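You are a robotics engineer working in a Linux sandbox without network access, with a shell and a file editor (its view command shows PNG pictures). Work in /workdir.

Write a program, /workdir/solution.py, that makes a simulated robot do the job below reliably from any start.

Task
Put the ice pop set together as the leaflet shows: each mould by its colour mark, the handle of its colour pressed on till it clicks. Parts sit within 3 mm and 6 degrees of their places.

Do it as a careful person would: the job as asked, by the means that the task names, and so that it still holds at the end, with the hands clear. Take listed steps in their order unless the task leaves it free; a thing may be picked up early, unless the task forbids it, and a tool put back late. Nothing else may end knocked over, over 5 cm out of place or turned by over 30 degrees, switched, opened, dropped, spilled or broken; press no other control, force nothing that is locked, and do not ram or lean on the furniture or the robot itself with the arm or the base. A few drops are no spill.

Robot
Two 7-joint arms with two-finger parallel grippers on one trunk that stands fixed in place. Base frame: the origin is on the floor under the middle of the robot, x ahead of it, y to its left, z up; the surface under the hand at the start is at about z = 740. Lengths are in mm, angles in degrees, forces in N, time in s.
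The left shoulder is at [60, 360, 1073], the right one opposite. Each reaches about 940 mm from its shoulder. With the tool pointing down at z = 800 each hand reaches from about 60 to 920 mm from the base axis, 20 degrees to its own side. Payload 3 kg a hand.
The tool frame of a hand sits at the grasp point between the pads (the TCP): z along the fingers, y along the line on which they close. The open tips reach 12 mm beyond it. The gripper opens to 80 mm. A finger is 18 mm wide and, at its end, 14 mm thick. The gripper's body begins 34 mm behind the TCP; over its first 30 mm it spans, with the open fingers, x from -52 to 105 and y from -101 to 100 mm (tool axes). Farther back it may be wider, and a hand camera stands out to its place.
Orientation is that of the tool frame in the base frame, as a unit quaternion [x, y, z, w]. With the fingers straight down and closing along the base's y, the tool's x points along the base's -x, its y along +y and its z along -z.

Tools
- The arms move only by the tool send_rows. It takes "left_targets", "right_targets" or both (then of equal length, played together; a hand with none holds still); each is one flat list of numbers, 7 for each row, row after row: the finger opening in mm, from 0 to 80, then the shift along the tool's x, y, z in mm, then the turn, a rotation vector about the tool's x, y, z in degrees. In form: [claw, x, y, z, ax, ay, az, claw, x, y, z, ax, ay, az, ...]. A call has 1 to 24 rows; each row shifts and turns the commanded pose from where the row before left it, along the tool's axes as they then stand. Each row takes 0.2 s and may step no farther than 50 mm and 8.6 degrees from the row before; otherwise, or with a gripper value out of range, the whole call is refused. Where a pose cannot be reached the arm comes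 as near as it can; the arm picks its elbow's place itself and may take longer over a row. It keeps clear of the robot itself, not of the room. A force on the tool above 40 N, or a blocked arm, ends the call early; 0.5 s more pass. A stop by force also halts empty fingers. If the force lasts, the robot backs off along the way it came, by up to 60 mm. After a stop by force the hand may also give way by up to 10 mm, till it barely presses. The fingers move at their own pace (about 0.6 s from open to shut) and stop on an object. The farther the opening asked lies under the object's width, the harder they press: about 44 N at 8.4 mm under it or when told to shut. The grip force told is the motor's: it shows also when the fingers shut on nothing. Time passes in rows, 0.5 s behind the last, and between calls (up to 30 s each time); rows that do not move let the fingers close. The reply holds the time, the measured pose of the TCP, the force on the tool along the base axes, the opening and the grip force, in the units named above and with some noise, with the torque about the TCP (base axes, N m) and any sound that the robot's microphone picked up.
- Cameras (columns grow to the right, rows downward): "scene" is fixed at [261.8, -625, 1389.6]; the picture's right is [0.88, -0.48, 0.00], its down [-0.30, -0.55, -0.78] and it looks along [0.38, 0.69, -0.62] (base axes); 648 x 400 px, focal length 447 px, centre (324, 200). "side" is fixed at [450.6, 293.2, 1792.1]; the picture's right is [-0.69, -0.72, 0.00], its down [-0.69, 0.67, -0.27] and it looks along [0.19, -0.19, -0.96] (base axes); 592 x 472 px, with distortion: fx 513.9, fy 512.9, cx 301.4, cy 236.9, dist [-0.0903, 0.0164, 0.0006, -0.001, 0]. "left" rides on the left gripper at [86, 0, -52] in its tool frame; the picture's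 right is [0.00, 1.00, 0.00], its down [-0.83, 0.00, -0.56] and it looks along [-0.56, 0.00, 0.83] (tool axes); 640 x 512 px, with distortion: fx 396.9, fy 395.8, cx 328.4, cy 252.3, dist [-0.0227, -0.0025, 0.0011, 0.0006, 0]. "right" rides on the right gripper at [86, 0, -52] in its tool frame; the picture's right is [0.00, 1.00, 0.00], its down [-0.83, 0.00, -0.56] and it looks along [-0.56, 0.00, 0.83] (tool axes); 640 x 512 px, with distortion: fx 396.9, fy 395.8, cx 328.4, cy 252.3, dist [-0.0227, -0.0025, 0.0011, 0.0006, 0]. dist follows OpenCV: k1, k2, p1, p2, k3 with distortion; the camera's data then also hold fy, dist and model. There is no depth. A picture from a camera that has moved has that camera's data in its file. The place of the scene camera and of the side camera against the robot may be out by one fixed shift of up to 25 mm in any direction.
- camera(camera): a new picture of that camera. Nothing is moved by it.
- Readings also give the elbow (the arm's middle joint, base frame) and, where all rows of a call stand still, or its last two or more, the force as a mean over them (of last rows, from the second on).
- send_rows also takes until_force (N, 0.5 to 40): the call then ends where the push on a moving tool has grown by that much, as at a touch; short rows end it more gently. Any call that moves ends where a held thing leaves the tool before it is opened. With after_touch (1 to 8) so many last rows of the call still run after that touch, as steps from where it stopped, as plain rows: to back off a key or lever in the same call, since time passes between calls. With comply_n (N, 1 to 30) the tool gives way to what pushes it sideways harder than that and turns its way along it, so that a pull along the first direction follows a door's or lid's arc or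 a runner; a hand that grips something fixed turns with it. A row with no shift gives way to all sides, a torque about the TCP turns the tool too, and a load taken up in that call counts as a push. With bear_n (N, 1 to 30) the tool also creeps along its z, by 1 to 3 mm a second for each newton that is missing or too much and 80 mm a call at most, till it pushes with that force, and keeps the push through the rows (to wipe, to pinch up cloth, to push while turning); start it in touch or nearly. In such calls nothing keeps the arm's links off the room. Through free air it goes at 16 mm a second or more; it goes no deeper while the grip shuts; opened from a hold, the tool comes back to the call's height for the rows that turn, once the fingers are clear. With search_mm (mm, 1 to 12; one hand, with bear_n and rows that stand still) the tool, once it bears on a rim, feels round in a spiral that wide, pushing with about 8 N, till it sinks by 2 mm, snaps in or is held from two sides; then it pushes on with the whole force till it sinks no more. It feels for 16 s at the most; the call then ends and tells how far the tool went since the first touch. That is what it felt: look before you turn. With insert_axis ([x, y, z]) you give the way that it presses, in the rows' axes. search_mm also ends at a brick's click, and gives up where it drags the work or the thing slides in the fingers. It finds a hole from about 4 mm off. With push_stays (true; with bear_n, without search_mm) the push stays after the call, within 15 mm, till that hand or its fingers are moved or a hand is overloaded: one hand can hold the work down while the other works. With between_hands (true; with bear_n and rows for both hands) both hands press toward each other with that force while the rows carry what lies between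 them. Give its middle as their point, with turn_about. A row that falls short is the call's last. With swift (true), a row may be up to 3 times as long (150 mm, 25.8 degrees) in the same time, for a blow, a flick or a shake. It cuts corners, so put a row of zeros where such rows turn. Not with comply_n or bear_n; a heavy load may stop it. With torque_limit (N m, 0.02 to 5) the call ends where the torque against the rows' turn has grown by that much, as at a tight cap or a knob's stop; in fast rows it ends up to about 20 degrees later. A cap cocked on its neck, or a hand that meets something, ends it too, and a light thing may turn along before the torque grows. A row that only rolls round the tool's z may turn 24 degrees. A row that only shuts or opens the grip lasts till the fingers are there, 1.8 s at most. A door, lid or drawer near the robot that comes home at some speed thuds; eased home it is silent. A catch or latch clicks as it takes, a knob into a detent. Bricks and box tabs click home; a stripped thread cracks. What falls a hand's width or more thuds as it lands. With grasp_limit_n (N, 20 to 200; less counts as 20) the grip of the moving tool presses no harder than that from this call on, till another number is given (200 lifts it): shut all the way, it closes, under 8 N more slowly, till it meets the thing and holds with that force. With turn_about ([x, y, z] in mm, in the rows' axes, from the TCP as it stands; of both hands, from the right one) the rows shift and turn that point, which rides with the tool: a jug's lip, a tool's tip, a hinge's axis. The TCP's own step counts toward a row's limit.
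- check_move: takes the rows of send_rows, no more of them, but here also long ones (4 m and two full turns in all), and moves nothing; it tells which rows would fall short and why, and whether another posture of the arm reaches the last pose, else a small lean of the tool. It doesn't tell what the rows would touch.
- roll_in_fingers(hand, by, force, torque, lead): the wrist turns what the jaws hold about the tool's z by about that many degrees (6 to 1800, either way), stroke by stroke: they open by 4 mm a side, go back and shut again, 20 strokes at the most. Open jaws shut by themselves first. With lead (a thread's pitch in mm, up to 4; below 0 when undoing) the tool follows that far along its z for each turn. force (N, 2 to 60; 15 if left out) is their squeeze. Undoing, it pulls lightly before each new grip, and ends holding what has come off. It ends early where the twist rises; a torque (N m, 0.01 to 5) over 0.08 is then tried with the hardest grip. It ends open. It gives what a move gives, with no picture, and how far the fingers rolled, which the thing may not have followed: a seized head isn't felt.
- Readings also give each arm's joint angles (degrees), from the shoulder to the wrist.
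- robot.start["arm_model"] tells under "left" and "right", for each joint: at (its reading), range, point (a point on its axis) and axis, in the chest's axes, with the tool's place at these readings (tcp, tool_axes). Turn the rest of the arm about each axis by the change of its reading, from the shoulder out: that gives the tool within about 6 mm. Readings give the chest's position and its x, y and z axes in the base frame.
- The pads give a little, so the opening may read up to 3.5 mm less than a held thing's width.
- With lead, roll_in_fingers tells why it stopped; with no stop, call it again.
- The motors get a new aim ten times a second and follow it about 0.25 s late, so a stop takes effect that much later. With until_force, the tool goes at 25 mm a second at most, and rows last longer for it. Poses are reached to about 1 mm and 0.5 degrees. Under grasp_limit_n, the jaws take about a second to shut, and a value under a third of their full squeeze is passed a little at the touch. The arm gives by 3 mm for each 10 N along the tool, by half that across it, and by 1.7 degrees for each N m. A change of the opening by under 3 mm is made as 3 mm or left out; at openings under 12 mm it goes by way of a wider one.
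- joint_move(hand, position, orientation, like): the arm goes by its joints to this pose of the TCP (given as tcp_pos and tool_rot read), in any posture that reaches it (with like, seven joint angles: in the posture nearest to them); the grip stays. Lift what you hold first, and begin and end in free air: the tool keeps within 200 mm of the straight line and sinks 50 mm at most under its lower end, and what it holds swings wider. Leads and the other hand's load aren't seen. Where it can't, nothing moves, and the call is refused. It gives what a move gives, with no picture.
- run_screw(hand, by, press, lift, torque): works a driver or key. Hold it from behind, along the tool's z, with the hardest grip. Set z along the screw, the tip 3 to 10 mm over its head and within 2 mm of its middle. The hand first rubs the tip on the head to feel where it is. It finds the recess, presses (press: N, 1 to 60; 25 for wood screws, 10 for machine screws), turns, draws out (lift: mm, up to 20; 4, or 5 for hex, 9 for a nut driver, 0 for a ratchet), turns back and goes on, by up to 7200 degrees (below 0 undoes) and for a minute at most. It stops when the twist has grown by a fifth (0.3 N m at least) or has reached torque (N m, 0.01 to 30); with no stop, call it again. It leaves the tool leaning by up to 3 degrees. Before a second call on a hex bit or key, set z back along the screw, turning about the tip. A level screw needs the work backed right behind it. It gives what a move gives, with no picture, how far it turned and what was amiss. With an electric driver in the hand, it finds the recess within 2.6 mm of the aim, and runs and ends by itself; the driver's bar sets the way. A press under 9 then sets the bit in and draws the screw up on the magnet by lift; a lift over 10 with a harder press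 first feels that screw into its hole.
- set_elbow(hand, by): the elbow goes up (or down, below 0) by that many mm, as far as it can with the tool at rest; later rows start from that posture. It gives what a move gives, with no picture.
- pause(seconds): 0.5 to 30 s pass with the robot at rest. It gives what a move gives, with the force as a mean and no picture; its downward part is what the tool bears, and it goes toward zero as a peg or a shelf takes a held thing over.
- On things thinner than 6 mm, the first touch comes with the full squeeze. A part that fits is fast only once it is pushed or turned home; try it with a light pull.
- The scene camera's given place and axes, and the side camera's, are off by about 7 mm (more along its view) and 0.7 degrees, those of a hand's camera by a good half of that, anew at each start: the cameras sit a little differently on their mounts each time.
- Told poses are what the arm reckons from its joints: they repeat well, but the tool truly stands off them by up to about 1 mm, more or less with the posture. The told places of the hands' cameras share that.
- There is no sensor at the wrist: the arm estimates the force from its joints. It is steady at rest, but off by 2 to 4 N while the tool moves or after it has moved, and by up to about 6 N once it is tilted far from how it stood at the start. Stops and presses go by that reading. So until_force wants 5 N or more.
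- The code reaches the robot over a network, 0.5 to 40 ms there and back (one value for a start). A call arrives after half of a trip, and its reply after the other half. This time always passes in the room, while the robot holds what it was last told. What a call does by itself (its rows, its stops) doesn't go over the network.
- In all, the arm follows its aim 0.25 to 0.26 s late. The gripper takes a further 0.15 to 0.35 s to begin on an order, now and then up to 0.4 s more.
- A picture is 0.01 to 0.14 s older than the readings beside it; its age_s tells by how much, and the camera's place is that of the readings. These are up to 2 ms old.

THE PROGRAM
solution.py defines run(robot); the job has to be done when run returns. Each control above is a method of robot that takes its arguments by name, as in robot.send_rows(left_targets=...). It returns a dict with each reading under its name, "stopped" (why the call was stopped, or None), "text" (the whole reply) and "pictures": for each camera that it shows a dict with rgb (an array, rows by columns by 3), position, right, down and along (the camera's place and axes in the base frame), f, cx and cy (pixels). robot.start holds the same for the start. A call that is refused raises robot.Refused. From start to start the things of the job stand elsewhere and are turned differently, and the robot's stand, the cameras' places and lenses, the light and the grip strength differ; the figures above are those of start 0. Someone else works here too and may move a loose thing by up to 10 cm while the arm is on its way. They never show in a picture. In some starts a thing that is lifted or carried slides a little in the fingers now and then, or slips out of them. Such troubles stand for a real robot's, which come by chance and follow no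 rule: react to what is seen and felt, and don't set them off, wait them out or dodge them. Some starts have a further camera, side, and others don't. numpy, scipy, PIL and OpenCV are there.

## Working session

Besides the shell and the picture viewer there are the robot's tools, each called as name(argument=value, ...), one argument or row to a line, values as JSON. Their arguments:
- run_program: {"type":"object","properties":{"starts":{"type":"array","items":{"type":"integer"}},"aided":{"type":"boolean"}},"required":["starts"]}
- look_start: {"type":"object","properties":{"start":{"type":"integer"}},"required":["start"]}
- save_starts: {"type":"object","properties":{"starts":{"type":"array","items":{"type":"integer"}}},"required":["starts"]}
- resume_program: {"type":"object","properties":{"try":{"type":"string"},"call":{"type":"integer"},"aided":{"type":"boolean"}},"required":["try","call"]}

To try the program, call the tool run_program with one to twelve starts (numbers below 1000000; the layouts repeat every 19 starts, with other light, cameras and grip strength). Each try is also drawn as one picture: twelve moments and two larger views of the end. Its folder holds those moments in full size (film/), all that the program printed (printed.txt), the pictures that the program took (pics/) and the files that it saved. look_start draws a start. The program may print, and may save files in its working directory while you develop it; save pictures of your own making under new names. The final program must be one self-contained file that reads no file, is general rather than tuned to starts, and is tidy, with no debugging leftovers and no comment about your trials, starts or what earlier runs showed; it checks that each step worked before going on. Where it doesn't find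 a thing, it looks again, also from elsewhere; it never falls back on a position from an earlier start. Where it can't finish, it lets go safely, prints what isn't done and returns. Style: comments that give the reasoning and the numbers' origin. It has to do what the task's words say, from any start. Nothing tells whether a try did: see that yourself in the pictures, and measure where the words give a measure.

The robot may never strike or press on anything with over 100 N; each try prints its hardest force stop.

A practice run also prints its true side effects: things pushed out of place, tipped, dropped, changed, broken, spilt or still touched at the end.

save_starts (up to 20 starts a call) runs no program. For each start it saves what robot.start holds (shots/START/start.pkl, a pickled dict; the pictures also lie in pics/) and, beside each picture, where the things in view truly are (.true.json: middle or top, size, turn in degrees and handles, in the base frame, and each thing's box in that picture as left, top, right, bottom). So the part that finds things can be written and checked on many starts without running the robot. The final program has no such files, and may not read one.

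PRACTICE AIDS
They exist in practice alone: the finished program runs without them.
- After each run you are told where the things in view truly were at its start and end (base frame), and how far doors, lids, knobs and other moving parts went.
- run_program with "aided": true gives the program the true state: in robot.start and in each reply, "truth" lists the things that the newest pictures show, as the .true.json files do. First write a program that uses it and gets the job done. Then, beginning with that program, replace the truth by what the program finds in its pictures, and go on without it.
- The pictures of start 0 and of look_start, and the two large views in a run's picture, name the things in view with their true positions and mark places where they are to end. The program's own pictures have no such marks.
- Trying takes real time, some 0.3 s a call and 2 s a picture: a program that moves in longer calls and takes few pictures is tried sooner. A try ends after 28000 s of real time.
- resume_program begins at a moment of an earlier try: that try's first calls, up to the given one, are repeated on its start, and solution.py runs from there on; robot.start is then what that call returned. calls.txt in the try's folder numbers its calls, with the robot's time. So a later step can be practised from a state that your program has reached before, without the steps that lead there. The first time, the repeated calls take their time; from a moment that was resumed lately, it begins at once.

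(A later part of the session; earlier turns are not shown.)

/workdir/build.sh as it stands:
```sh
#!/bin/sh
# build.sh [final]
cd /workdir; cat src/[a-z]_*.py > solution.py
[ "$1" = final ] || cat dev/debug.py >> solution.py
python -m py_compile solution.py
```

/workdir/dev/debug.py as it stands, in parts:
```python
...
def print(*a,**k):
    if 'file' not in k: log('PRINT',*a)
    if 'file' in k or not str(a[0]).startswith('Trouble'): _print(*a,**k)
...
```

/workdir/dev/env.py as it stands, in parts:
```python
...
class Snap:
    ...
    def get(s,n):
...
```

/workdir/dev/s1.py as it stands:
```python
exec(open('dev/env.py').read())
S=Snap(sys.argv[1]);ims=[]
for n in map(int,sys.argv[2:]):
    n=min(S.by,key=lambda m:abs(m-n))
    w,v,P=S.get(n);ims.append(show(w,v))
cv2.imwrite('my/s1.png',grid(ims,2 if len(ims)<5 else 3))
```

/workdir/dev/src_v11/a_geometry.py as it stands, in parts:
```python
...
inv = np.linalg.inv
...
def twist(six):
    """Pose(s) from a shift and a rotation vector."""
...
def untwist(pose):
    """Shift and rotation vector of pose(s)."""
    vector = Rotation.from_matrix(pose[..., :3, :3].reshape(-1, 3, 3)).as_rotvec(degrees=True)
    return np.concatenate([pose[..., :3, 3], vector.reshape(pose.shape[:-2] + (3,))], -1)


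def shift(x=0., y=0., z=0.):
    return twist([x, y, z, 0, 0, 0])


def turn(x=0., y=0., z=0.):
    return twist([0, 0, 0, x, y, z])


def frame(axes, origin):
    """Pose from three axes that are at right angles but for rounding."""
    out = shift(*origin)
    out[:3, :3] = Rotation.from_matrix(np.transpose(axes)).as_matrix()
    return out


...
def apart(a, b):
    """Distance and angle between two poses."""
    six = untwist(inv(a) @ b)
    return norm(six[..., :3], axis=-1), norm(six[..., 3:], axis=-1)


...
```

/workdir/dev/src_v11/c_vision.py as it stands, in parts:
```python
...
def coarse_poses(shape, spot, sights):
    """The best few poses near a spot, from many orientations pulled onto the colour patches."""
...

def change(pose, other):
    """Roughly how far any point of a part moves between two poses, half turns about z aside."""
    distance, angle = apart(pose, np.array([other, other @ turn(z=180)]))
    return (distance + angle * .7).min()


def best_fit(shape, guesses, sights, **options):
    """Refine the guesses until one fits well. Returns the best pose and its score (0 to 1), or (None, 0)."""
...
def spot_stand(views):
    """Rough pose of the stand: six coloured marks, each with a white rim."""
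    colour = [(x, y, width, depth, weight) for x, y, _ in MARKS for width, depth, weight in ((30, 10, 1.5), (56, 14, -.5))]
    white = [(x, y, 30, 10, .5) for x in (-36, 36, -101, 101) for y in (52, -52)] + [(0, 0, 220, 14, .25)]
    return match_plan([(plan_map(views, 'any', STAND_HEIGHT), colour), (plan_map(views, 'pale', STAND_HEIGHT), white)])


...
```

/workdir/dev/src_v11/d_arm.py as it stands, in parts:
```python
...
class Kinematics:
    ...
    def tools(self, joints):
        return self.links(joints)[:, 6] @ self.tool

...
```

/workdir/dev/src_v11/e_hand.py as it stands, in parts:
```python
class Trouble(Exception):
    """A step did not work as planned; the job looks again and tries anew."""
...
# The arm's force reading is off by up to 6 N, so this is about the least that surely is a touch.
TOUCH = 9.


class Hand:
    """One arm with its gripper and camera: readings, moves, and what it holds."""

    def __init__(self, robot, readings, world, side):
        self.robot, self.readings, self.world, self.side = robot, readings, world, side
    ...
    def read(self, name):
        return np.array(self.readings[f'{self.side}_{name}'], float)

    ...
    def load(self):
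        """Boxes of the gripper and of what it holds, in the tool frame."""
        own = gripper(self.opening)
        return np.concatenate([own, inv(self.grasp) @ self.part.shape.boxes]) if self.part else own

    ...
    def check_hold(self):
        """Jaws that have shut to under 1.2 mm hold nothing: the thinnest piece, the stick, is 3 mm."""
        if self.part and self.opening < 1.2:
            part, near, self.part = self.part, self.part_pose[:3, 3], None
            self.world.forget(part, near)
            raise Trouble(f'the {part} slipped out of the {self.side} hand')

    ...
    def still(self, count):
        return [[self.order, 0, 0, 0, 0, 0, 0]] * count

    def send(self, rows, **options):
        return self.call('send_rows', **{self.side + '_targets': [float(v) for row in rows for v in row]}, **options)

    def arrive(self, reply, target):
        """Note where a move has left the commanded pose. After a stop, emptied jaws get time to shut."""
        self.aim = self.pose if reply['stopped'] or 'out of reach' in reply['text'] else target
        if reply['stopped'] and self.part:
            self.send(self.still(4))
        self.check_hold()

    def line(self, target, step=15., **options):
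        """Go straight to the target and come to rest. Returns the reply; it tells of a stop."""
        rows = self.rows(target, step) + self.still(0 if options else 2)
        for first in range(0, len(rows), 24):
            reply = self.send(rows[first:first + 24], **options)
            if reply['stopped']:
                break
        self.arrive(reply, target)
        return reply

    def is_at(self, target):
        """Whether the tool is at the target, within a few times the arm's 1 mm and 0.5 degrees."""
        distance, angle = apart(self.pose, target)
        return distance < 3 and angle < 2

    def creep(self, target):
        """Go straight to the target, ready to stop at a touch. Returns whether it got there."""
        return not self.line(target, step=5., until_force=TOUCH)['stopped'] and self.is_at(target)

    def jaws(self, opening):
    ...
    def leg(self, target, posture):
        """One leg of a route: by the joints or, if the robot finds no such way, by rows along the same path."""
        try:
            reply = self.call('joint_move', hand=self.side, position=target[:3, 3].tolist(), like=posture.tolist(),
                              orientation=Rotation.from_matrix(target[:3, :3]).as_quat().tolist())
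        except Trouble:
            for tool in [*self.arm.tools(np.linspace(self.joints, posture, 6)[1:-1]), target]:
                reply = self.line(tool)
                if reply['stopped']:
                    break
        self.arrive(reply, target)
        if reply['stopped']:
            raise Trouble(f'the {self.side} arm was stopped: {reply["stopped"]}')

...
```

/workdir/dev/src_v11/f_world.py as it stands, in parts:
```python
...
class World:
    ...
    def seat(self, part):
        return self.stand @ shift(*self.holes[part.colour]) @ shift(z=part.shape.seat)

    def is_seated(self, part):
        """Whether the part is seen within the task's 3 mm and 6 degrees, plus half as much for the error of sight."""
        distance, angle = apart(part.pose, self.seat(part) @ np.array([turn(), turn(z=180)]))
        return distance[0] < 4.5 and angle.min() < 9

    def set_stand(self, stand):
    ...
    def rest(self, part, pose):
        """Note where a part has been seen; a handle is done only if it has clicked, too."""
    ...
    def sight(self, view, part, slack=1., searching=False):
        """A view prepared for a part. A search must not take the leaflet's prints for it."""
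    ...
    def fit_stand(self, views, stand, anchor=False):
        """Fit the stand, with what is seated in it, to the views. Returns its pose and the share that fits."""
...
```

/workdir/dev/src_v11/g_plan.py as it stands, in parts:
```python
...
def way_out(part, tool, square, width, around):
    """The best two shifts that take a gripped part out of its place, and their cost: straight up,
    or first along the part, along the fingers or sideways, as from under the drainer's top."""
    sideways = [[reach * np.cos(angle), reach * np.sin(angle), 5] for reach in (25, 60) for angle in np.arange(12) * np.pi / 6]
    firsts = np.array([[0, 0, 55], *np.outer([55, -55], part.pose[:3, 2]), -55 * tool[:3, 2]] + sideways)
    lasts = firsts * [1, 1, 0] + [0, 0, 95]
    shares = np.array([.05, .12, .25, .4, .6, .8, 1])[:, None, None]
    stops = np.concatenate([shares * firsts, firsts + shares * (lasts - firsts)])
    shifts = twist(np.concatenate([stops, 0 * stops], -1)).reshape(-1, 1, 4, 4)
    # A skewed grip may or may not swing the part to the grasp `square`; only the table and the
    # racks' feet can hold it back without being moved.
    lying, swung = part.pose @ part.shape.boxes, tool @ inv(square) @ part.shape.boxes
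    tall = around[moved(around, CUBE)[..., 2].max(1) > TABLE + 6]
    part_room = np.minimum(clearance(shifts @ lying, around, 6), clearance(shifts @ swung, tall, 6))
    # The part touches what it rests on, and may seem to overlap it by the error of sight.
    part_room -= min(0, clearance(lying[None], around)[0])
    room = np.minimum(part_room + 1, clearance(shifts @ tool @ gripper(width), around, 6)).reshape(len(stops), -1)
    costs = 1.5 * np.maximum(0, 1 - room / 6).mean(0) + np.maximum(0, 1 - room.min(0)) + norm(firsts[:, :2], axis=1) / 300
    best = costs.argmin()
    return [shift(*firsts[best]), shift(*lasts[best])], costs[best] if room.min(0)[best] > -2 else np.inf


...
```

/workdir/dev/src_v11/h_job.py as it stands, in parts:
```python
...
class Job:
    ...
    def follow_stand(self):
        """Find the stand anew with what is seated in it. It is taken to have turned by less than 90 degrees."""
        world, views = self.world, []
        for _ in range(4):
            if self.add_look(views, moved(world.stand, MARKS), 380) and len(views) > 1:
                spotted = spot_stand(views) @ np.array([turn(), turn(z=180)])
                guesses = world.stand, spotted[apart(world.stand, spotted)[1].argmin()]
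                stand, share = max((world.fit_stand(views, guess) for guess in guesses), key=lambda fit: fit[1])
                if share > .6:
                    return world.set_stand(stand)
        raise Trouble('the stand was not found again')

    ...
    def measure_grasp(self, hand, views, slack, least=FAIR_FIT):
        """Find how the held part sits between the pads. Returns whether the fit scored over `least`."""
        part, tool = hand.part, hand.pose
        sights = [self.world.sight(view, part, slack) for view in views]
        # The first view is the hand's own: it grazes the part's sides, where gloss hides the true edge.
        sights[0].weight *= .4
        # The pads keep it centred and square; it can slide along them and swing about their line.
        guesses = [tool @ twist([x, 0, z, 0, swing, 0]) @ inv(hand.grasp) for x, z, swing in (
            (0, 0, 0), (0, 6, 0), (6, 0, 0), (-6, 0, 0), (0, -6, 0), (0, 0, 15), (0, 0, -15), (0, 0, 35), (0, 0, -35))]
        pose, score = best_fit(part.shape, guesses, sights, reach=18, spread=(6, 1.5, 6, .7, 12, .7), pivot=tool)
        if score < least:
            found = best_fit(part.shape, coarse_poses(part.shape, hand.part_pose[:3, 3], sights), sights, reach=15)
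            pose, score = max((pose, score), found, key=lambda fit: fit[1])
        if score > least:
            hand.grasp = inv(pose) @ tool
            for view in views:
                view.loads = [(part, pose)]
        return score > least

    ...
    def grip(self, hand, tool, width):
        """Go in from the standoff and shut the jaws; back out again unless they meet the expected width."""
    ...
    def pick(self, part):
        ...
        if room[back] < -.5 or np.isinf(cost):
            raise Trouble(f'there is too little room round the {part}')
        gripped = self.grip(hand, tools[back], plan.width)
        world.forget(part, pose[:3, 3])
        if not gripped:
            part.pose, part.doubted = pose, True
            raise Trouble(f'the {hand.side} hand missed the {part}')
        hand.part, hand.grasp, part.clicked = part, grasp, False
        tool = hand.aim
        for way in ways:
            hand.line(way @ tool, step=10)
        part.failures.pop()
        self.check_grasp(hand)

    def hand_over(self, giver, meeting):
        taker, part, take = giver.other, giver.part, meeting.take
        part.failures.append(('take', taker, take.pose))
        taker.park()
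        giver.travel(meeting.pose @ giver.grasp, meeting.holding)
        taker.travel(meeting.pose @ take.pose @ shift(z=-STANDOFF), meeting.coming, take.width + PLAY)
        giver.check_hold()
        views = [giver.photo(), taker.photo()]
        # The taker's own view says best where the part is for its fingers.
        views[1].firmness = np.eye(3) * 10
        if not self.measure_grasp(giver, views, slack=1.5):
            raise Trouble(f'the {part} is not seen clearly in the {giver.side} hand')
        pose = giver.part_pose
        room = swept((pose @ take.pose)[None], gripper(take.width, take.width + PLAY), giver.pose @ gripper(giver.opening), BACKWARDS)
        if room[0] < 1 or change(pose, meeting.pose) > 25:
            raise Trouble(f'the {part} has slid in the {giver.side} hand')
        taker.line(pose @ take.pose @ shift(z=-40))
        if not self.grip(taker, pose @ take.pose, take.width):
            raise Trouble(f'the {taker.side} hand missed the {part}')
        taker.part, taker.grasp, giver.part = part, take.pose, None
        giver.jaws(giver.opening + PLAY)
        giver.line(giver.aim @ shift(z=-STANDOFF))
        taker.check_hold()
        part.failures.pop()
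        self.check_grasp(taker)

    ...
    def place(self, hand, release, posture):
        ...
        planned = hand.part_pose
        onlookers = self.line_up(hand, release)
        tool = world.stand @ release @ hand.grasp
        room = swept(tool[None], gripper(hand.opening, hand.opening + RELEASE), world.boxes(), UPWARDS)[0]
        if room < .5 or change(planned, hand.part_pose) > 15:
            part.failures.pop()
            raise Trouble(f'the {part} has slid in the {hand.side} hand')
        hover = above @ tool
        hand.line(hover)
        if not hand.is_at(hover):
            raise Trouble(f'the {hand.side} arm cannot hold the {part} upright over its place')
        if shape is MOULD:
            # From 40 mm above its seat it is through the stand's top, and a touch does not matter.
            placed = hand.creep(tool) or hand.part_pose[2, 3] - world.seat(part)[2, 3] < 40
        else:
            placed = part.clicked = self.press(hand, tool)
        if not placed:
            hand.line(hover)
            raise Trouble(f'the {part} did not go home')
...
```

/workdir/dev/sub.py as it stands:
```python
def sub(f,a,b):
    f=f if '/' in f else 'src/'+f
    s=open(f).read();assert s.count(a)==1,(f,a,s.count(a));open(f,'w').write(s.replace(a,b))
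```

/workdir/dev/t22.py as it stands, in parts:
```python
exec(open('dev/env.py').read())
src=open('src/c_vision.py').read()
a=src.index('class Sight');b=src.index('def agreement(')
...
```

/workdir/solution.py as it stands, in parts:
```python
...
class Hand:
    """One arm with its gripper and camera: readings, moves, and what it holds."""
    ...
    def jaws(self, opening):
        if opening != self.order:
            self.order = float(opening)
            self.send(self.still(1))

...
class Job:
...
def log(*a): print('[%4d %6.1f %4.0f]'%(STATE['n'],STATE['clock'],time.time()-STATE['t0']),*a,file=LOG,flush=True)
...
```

View /workdir/my/s1.png

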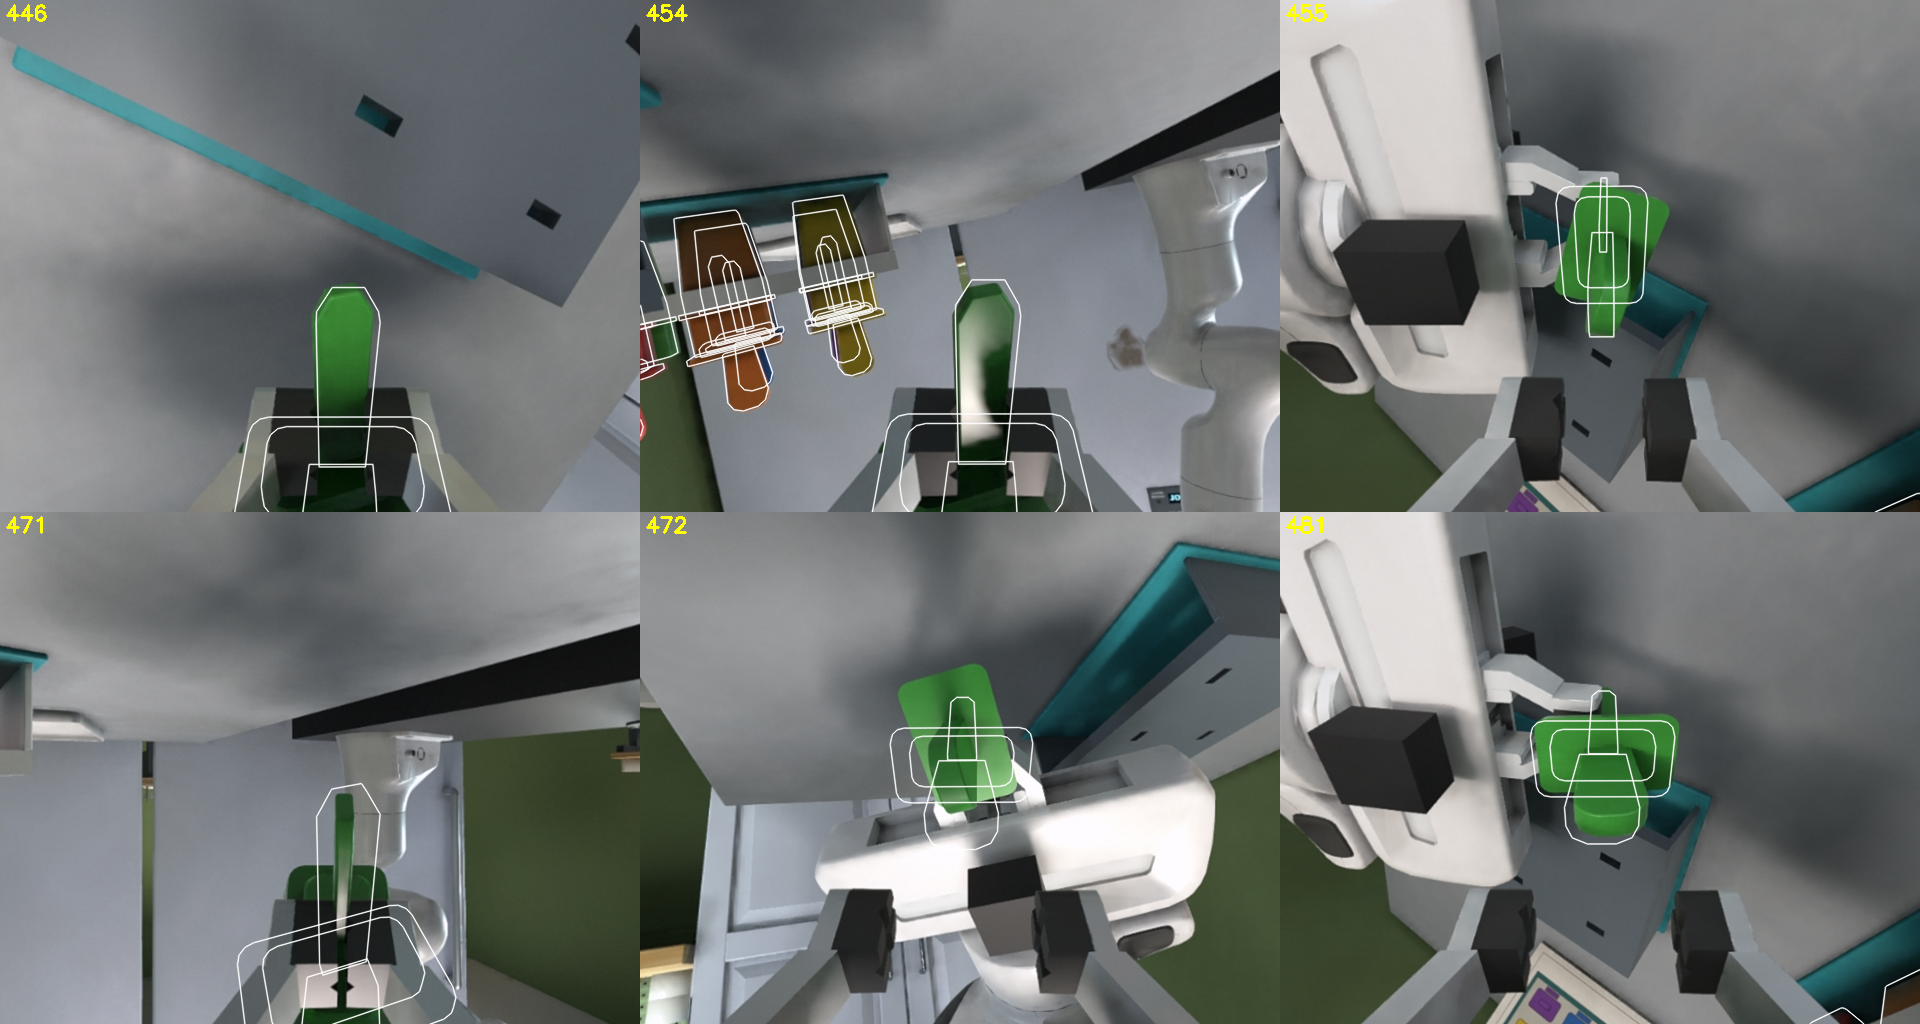

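```bash
cd /workdir && python - <<'E'
import pickle
s,rec=pickle.load(open('runs/013_start136/rec.pkl','rb'))
for k in range(456,461):
    n,o=rec[k-1];print(k,n,o['left_joint angles'],o['text'][:420].replace('\n',' | '));print()
E
OMP_NUM_THREADS=1 python dev/s1.py 013_start141 88 93 102 103 113 125
```

```text
456 send_rows [94.2, 46.0, -66.8, 111.4, 89.0, 67.0, 119.2] clock: 795.1 | left_tcp_pos: [536.5, -83.3, 926.4] | left_tool_rot: [0.876, -0.377, 0.081, 0.29] | left_contact_force: [1.4, -1.0, -1.1] | left_wrist_torque: [0.2, 0.11, -0.08] | left_gripper_width: 20.1 | left_finger_force: 0.1 | left_joint angles: [94.2, 46.0, -66.8, 111.4, 89.0, 67.0, 119.2] | left_elbow: [116.9, 105.0, 1269.0] | left hand out of reach, approached as far as the arm can: row 19 (row 19: joint 7 at its end (1 is at t

457 send_rows [94.2, 46.0, -66.7, 111.4, 89.0, 67.0, 119.1] clock: 796.0 | left_tcp_pos: [536.6, -83.1, 926.2] | left_tool_rot: [0.876, -0.377, 0.081, 0.29] | left_contact_force: [1.3, -1.2, -0.9] | left_mean force: [1.3, -1.01, -0.93] | left_wrist_torque: [0.2, 0.1, -0.07] | left_gripper_width: 20.1 | left_finger_force: 0.1 | left_joint angles: [94.2, 46.0, -66.7, 111.4, 89.0, 67.0, 119.1] | left_elbow: [116.9, 105.0, 1269.0] | right_tcp_pos: [530.1, -143.3, 851.9] | right_tool_rot: [0.636, -0.60

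458 send_rows [92.4, 48.0, -63.2, 109.4, 90.9, 65.5, 119.0] clock: 798.0 | left_tcp_pos: [534.5, -98.8, 903.7] | left_tool_rot: [0.876, -0.378, 0.079, 0.289] | left_contact_force: [1.2, 0.0, -2.7] | left_wrist_torque: [0.11, 0.11, 0.22] | left_gripper_width: 21.4 | left_finger_force: 15.4 | left_joint angles: [92.4, 48.0, -63.2, 109.4, 90.9, 65.5, 119.0] | left_elbow: [123.0, 97.0, 1257.1] | right_tcp_pos: [529.4, -143.8, 850.8] | right_tool_rot: [0.635, -0.607, -0.417, -0.231] | right_contact_for

459 send_rows [92.4, 48.0, -63.2, 109.4, 90.9, 65.5, 118.9] clock: 798.7 | left_tcp_pos: [534.6, -98.7, 903.7] | left_tool_rot: [0.876, -0.378, 0.08, 0.29] | left_contact_force: [1.3, -0.6, -3.3] | left_wrist_torque: [0.11, 0.08, 0.2] | left_gripper_width: 21.1 | left_finger_force: 19.5 | left_joint angles: [92.4, 48.0, -63.2, 109.4, 90.9, 65.5, 118.9] | left_elbow: [123.0, 97.0, 1257.1] | left hand out of reach, approached as far as the arm can: row 1 (row 1: joint 7 at its end (1 is at the s

460 joint_move [87.2, 46.0, -66.5, 112.2, 88.7, 61.9, 113.7] clock: 804.5 | left_tcp_pos: [602.4, -4.4, 921.4] | left_tool_rot: [0.892, -0.351, 0.136, 0.248] | left_contact_force: [19.0, 27.8, 5.3] | left_wrist_torque: [-1.48, 1.31, -0.89] | left_gripper_width: 16.7 | left_finger_force: 0.7 | left_joint angles: [87.2, 46.0, -66.5, 112.2, 88.7, 61.9, 113.7] | left_elbow: [147.9, 114.0, 1269.1] | right_tcp_pos: [533.4, -139.8, 850.7] | right_tool_rot: [0.634, -0.609, -0.417, -0.229] | right_contact_f
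```

View /workdir/my/s1.png

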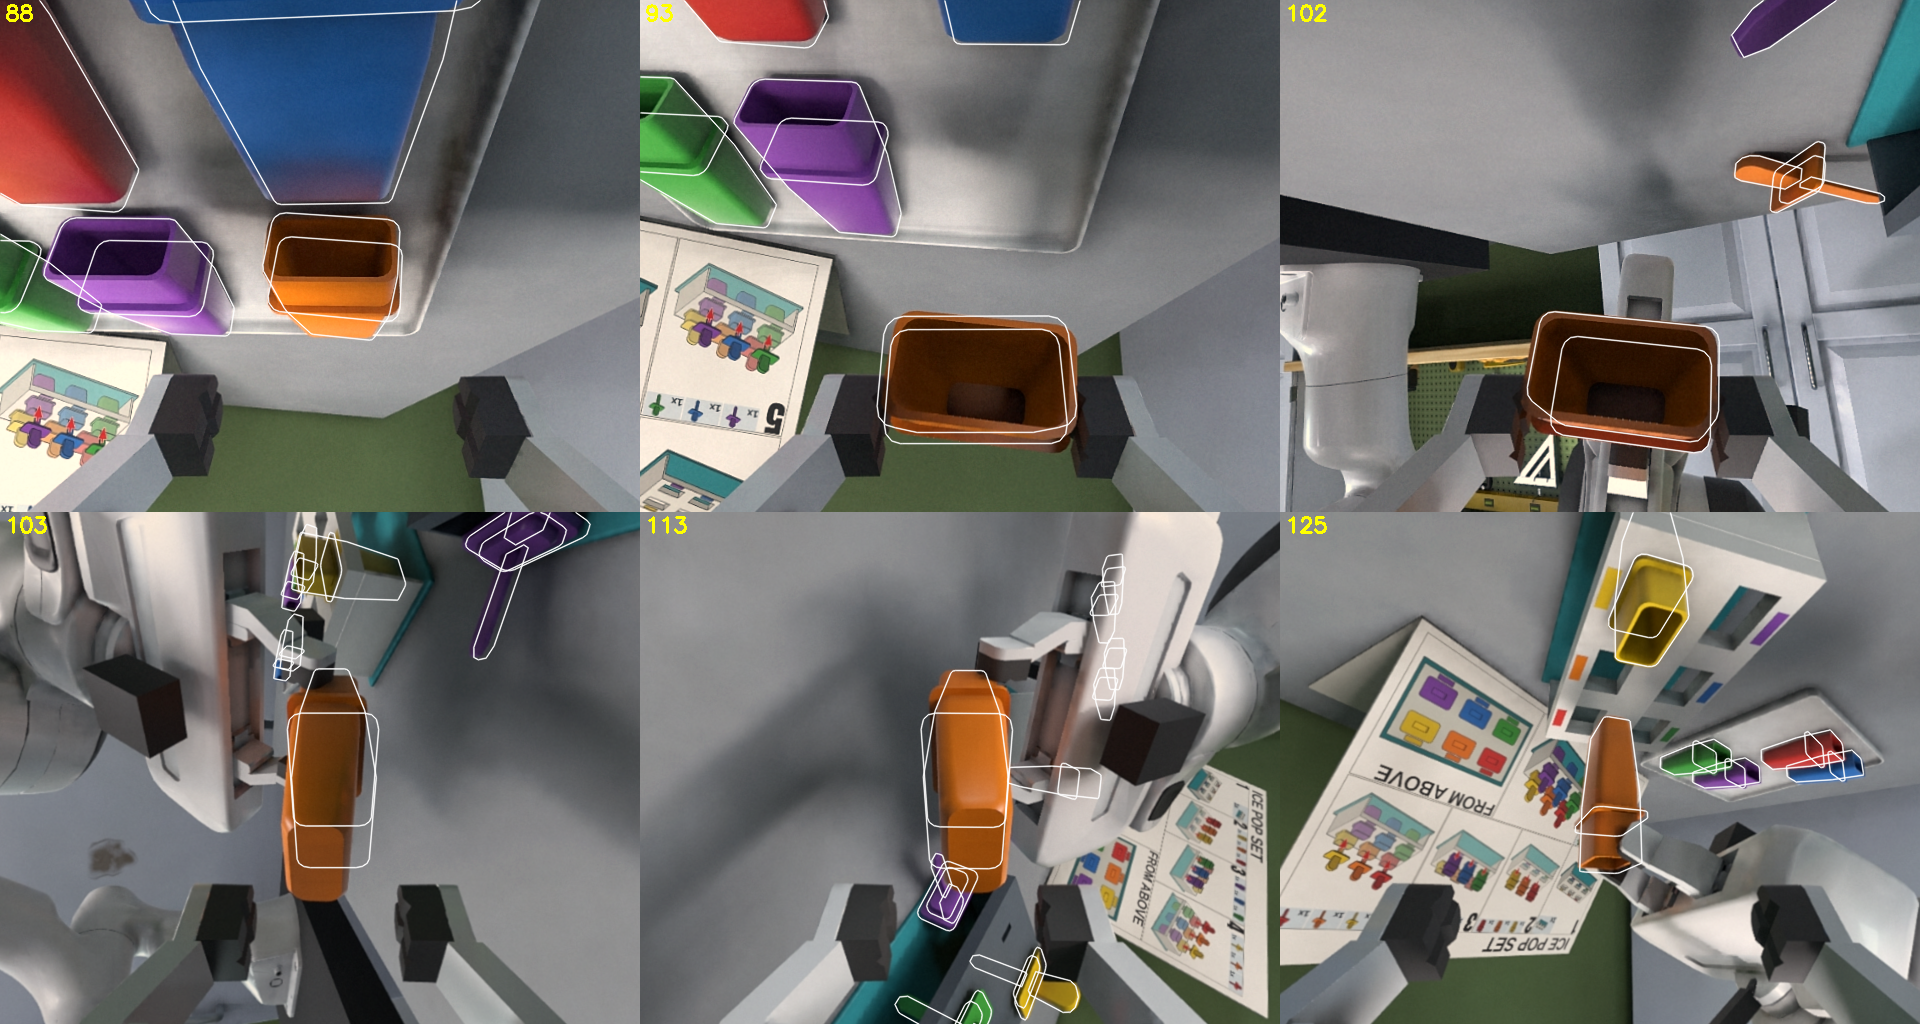

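```bash
cd /workdir && nproc && cat > dev/t31.py <<'E'
exec(open('dev/env.py').read())
from multiprocessing import Pool
def work(run):
    S=Snap(run);out=[]
    for k,e in enumerate(S.d):
        if not e['loads']: continue
        nxt=S.d[k+1] if k+1<len(S.d) else None
        own=e['held']!='None'
        if not own: continue
        two=nxt is not None and nxt['n']==e['n']+1 and nxt['loads']
        w,v,P=S.get(e['n']);views=[v]
        if two: views.append(S.get(nxt['n'])[1]); views[1].loads=v.loads
        part,exp=v.loads[0];tool=e['tool']
        if 'place' in e['why']: w.fit_stand(views,w.stand,anchor=True)
        elif two: views[1].firmness=np.eye(3)*10
        sights=[w.sight(x,part,1.5 if two else .5) for x in views];sights[0].weight*=.4
        g=inv(exp)@tool
        guesses=[tool@twist([x,0,z,0,s,0])@inv(g) for x,z,s in((0,0,0),(0,6,0),(6,0,0),(-6,0,0),(0,-6,0),(0,0,15),(0,0,-15),(0,0,35),(0,0,-35))]
        a=best_fit(part.shape,guesses,sights,reach=18,spread=(6,1.5,6,.7,12,.7),pivot=tool)
        b=best_fit(part.shape,[a[0]@turn(z=r) for r in(0,16,-16)],sights,reach=12,spread=(2,2,2,2,2,10),pivot=shift(*tool[:3,3])@frame(a[0][:3,:3].T,[0,0,0]))
        out.append((run,e['n'],str(part),e['why'][0] if e['why'] else '',len(views),round(e['opening'],1),a[1],b[1],untwist(inv(a[0])@b[0])))
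    return out
if __name__=='__main__':
    runs=[os.path.basename(r) for r in sorted(glob.glob('runs/013*')+glob.glob('runs/011*'))]
    R=sum(Pool(8).map(work,runs),[]);pickle.dump(R,open('my/t31.pkl','wb'))
E
time OMP_NUM_THREADS=1 timeout 570 python dev/t31.py
```

```text
2
real	4m26.702s
user	8m35.829s
sys	0m5.417s
```

```bash
cd /workdir && python - <<'E'
import pickle,numpy as np
np.set_printoptions(suppress=True,precision=1,linewidth=180)
R=pickle.load(open('my/t31.pkl','rb'));print(len(R))
for nv in(1,2):
  for kind in('mould','handle'):
    r=[x for x in R if x[4]==nv and kind in x[2]]
    a=np.array([x[6] for x in r]);b=np.array([x[7] for x in r]);d=np.array([x[8] for x in r])
    print(nv,kind,len(r),'tight pct',np.percentile(a,[0,2,10,50]).round(2).tolist(),'loose',np.percentile(b,[0,2,10,50]).round(2).tolist(),'roll sd',d[:,5].std().round(1),'gain>.05',(b-a>.05).sum())
for x in R:
    if x[7]-x[6]>.06 or x[6]<.75: print(x[0][4:],*x[1:6],'%.2f %.2f'%x[6:8],x[8])
E
```

```text
767
1 mould 151 tight pct [0.67, 0.84, 0.89, 0.97] loose [0.84, 0.86, 0.9, 0.97] roll sd 0.8 gain>.05 2
1 handle 231 tight pct [0.73, 0.79, 0.85, 0.9] loose [0.75, 0.8, 0.87, 0.9] roll sd 2.0 gain>.05 6
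2 mould 145 tight pct [0.63, 0.76, 0.82, 0.9] loose [0.57, 0.77, 0.82, 0.9] roll sd 0.7 gain>.05 1
2 handle 240 tight pct [0.27, 0.69, 0.83, 0.89] loose [0.28, 0.8, 0.85, 0.89] roll sd 2.8 gain>.05 9
start121 88 yellow mould pick 1 45.6 0.73 0.97 [-0.1  0.5 -0.   0.1 -0.5 -7.3]
start121 96 yellow mould place 2 45.6 0.71 0.92 [ 0.8 -0.9 -0.6  0.  -0.7 -6.9]
start121 503 green handle pick 1 10.9 0.89 0.96 [ 0.  -0.   0.2 -0.5  0.1  5.3]
start121 511 green handle hand_over 2 10.9 0.66 0.93 [ 0.7 -1.8  0.8  1.4 -0.2 16.8]
start123 336 purple handle pick 1 11.4 0.80 0.97 [ 0.2  0.2  0.8  0.7 -0.  15.7]
start123 345 purple handle hand_over 2 11.4 0.70 0.95 [ 1.7  2.  -0.9 -0.1  0.  15.9]
start127 437 blue handle pick 1 10.9 0.84 0.95 [ 0.2 -0.2  0.1  0.3  0.3  7.3]
start128 287 orange handle hand_over 2 11.0 0.66 0.98 [-1.5  0.6  2.3  0.3 -0.1 15.3]
start131 277 orange handle pick 1 11.3 0.82 0.94 [-0.2 -0.2  0.6 -1.6  0.2 14.6]
start131 285 orange handle hand_over 2 11.3 0.67 0.95 [-0.5 -0.4  1.4 -1.3 -0.1 18.1]
start133 396 purple handle hand_over 1 3.1 0.73 0.75 [-0.   0.2 -0.  -0.1 -0.   1.5]
start136 454 green handle hand_over 2 10.9 0.59 0.88 [  0.9   0.9   0.5  -1.5  -0.5 -16.7]
start136 471 green handle hand_over 2 2.0 0.27 0.28 [ 0.2 -0.5 -0.5 -0.5 -0.6 -2.6]
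start137 377 red handle pick 1 11.0 0.78 0.97 [-1.1 -0.  -0.5  0.4  0.  -7.3]
start137 386 red handle hand_over 2 11.0 0.89 0.95 [-0.6 -0.1  0.8 -0.   0.8 -1.7]
start140 486 green handle hand_over 2 10.9 0.74 0.89 [ 0.1 -0.2  1.   1.7 -0.4  9.6]
start141 93 orange mould pick 1 45.9 0.67 0.97 [-1.5  0.2 -0.6  0.5  2.  -5.8]
start141 102 orange mould hand_over 2 45.9 0.63 0.57 [ 1.  -0.4 -0.8 -1.1  1.8  0.7]
start141 112 orange mould hand_over 2 45.6 0.66 0.66 [ 0.2 -0.  -0.  -0.2 -0.1 -0.4]
start141 300 orange handle hand_over 2 10.8 0.85 0.94 [0.  0.3 0.9 0.2 0.1 7.5]
start142 338 purple handle hand_over 2 11.2 0.75 0.93 [ 1.7 -1.1 -0.3  0.1  0.2 15.3]
```

```bash
cd /workdir && cat dev/sub.py && cat > /tmp/e1.py <<'E'
import sys;sys.path.insert(0,'dev')
from sub import sub
sub('src/c_vision.py','''def change(pose, other):
    """Roughly how far any point of a part moves between two poses, half turns about z aside."""
    distance, angle = apart(pose, np.array([other, other @ turn(z=180)]))
    return (distance + angle * .7).min()
''','''def facing(pose, like):
    """The pose, or the one that looks the same after half a turn about z: whichever is nearer to `like`."""
    return min(pose, pose @ turn(z=180), key=lambda one: apart(one, like)[1])


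def change(pose, other):
    """Roughly how far any point of a part moves between two poses, half turns about z aside."""
    distance, angle = apart(facing(pose, other), other)
    return distance + angle * .7
''')
sub('src/f_world.py','''        distance, angle = apart(part.pose, self.seat(part) @ np.array([turn(), turn(z=180)]))
        return distance[0] < 4.5 and angle.min() < 9
''','''        distance, angle = apart(facing(self.seat(part), part.pose), part.pose)
        return distance < 4.5 and angle < 9
''')
sub('src/h_job.py','''                spotted = spot_stand(views) @ np.array([turn(), turn(z=180)])
                guesses = world.stand, spotted[apart(world.stand, spotted)[1].argmin()]
''','''                guesses = world.stand, facing(spot_stand(views), world.stand)
''')
sub('src/h_job.py','''        part, tool = hand.part, hand.pose
        sights = [self.world.sight(view, part, slack) for view in views]
''','''        part, shape, tool = hand.part, hand.part.shape, hand.pose
        sights = [self.world.sight(view, part, slack) for view in views]
''')
sub('src/h_job.py','''        pose, score = best_fit(part.shape, guesses, sights, reach=18, spread=(6, 1.5, 6, .7, 12, .7), pivot=tool)
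        if score < least:
            found = best_fit(part.shape, coarse_poses(part.shape, hand.part_pose[:3, 3], sights), sights, reach=15)
            pose, score = max((pose, score), found, key=lambda fit: fit[1])
        if score > least:
            hand.grasp = inv(pose) @ tool
''','''        pose, score = best_fit(shape, guesses, sights, reach=18, spread=(6, 1.5, 6, .7, 12, .7), pivot=tool)
        if pose is not None:
            # Held by its narrow sides it can also roll about its length: onto its diagonal, or right over.
            rolled = best_fit(shape, [pose @ turn(z=roll) for roll in (0, 16, -16, 90)], sights, reach=12,
                              spread=(2, 2, 2, 2, 2, 10), pivot=frame(pose[:3, :3].T, tool[:3, 3]))
            pose, score = rolled if rolled[1] > score + .05 else (pose, score)
        # A free search needs two views: in one, a part seen end on looks the same either way round.
        if score < least and len(views) > 1:
            found = best_fit(shape, coarse_poses(shape, hand.part_pose[:3, 3], sights), sights, reach=15)
            pose, score = max((pose, score), found, key=lambda fit: fit[1])
        if score > least:
            hand.grasp = inv(facing(pose, hand.part_pose)) @ tool
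''')
sub('src/e_hand.py','''    def arrive(self, reply, target):
        """Note where a move has left the commanded pose. After a stop, emptied jaws get time to shut."""
        self.aim = self.pose if reply['stopped'] or 'out of reach' in reply['text'] else target
        if reply['stopped'] and self.part:
            self.send(self.still(4))
        self.check_hold()

    def line(self, target, step=15., **options):
        """Go straight to the target and come to rest. Returns the reply; it tells of a stop."""
        rows = self.rows(target, step) + self.still(0 if options else 2)
        for first in range(0, len(rows), 24):
            reply = self.send(rows[first:first + 24], **options)
            if reply['stopped']:
                break
        self.arrive(reply, target)
        return reply

    def is_at(self, target):
        """Whether the tool is at the target, within a few times the arm's 1 mm and 0.5 degrees."""
        distance, angle = apart(self.pose, target)
        return distance < 3 and angle < 2

    def creep(self, target):
        """Go straight to the target, ready to stop at a touch. Returns whether it got there."""
        return not self.line(target, step=5., until_force=TOUCH)['stopped'] and self.is_at(target)
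''','''    def arrive(self, reply, target):
        """Note where a move has left the commanded pose. After a stop, emptied jaws get time to shut."""
        self.aim = self.pose if was_cut_short(reply) else target
        if reply['stopped'] and self.part:
            self.send(self.still(4))
        self.check_hold()

    def line(self, target, step=15., **options):
        """Go straight to the target and come to rest. Returns whether it got there unhindered, within
        a few times the arm's 1 mm and 0.5 degrees."""
        rows = self.rows(target, step) + self.still(0 if options else 2)
        for first in range(0, len(rows), 24):
            reply = self.send(rows[first:first + 24], **options)
            if was_cut_short(reply):
                break
        self.arrive(reply, target)
        distance, angle = apart(self.pose, target)
        return not reply['stopped'] and distance < 3 and angle < 2

    def creep(self, target):
        """Go straight to the target, ready to stop at a touch. Returns whether it got there."""
        return self.line(target, step=5., until_force=TOUCH)
''')
sub('src/e_hand.py','''TOUCH = 9.

''','''TOUCH = 9.


def was_cut_short(reply):
    return bool(reply['stopped']) or 'out of reach' in reply['text']

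''')
sub('src/e_hand.py','''        except Trouble:
            for tool in [*self.arm.tools(np.linspace(self.joints, posture, 6)[1:-1]), target]:
                reply = self.line(tool)
                if reply['stopped']:
                    break
        self.arrive(reply, target)
''','''        except Trouble:
            if all(self.line(tool) for tool in [*self.arm.tools(np.linspace(self.joints, posture, 6)[1:-1]), target]):
                return
            raise
        self.arrive(reply, target)
''')
sub('src/h_job.py','''        tool = hand.aim
        for way in ways:
            hand.line(way @ tool, step=10)
        part.failures.pop()
''','''        free, high = ways @ hand.aim
        hand.line(free, step=10)
        if not hand.line(high, step=10):
            raise Trouble(f'the {part} could not be lifted')
        part.failures.pop()
''')
sub('src/g_plan.py','''    return [shift(*firsts[best]), shift(*lasts[best])], costs[best] if room.min(0)[best] > -2 else np.inf
''','''    return np.array([shift(*firsts[best]), shift(*lasts[best])]), costs[best] if room.min(0)[best] > -2 else np.inf
''')
sub('src/h_job.py','''        taker.line(pose @ take.pose @ shift(z=-40))
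        if not self.grip(taker, pose @ take.pose, take.width):
''','''        if not taker.line(pose @ take.pose @ shift(z=-40)) or not self.grip(taker, pose @ take.pose, take.width):
''')
sub('src/h_job.py','''        hand.line(hover)
        if not hand.is_at(hover):
''','''        if not hand.line(hover):
''')
E
python /tmp/e1.py && ./build.sh && grep -n "is_at\|\['stopped'\]" src/*.py; grep -h REFUSED runs/0{08,09,10,11,13}*/log.txt | cut -c20-200 | sort | uniq -c | head; python - <<'E'
import pickle,glob
n=0
for f in sorted(glob.glob('/workdir/runs/01[13]*/rec.pkl')):
    s,rec=pickle.load(open(f,'rb'))
    for k,(c,o) in enumerate(rec):
        if not isinstance(o,str) and 'out of reach' in o['text']:
            print(f[14:26],k+1,c,[l for l in o['text'].splitlines() if 'out of reach' in l][0][:200])
E
```

```text
def sub(f,a,b):
    f=f if '/' in f else 'src/'+f
    s=open(f).read();assert s.count(a)==1,(f,a,s.count(a));open(f,'w').write(s.replace(a,b))
src/e_hand.py:16:    return bool(reply['stopped']) or 'out of reach' in reply['text']
src/e_hand.py:96:        if reply['stopped'] and self.part:
src/e_hand.py:110:        return not reply['stopped'] and distance < 3 and angle < 2
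src/e_hand.py:193:        if reply['stopped']:
011_start131 396 send_rows right hand out of reach, approached as far as the arm can: row 1 (row 1: the arm is stretched; short by 2.0 mm and 4.0 degrees)
013_start136 456 send_rows left hand out of reach, approached as far as the arm can: row 19 (row 19: joint 7 at its end (1 is at the shoulder); short by 1.0 mm and 7.0 degrees)
013_start136 459 send_rows left hand out of reach, approached as far as the arm can: row 1 (row 1: joint 7 at its end (1 is at the shoulder); short by 4.0 mm and 6.0 degrees)grep: runs/009*/log.txt: No such file or directory
```

```bash
cd /workdir && cat > dev/stress.py <<'E'

# ---- practice drops (aided runs only) ----
_DROP={'left':4,'rng':None}
def _maybe_drop(h,p):
    if _DROP['rng'] is None: _DROP['rng']=np.random.default_rng(int(h.robot.start['pictures']['scene']['rgb'].sum())%100000+SALT)
    if h.part and _DROP['left'] and h.opening>1.5 and _DROP['rng'].random()<p:
        _DROP['left']-=1;log('FORCED_DROP',h.part,h.side,h.part_pose[:3,3],'axis',h.part_pose[:3,2].round(2).tolist())
        h.jaws(min(80,h.opening+30));h.send(h.still(3))
        h.jaws(0);h.check_hold()
        log('FORCED_DROP did not fall')
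_leg=Hand.leg
def _leg2(h,t,q):
    _maybe_drop(h,.09);_leg(h,t,q)
Hand.leg=_leg2
_line_up=Job.line_up
def _line_up2(j,h,r):
    _maybe_drop(h,.03);return _line_up(j,h,r)
Job.line_up=_line_up2
SALT=0
E
./build.sh && OMP_NUM_THREADS=1 timeout 560 python dev/fake.py 008_start104 2>&1 | tail -5; grep PRINT /tmp/fake/log.txt; cp -r src dev/src_v12; cat dev/stress.py >> solution.py
```

```text
All moulds are in and all handles clicked on.
in place: 12
[ 450  450.0  187] PRINT All moulds are in and all handles clicked on.
```

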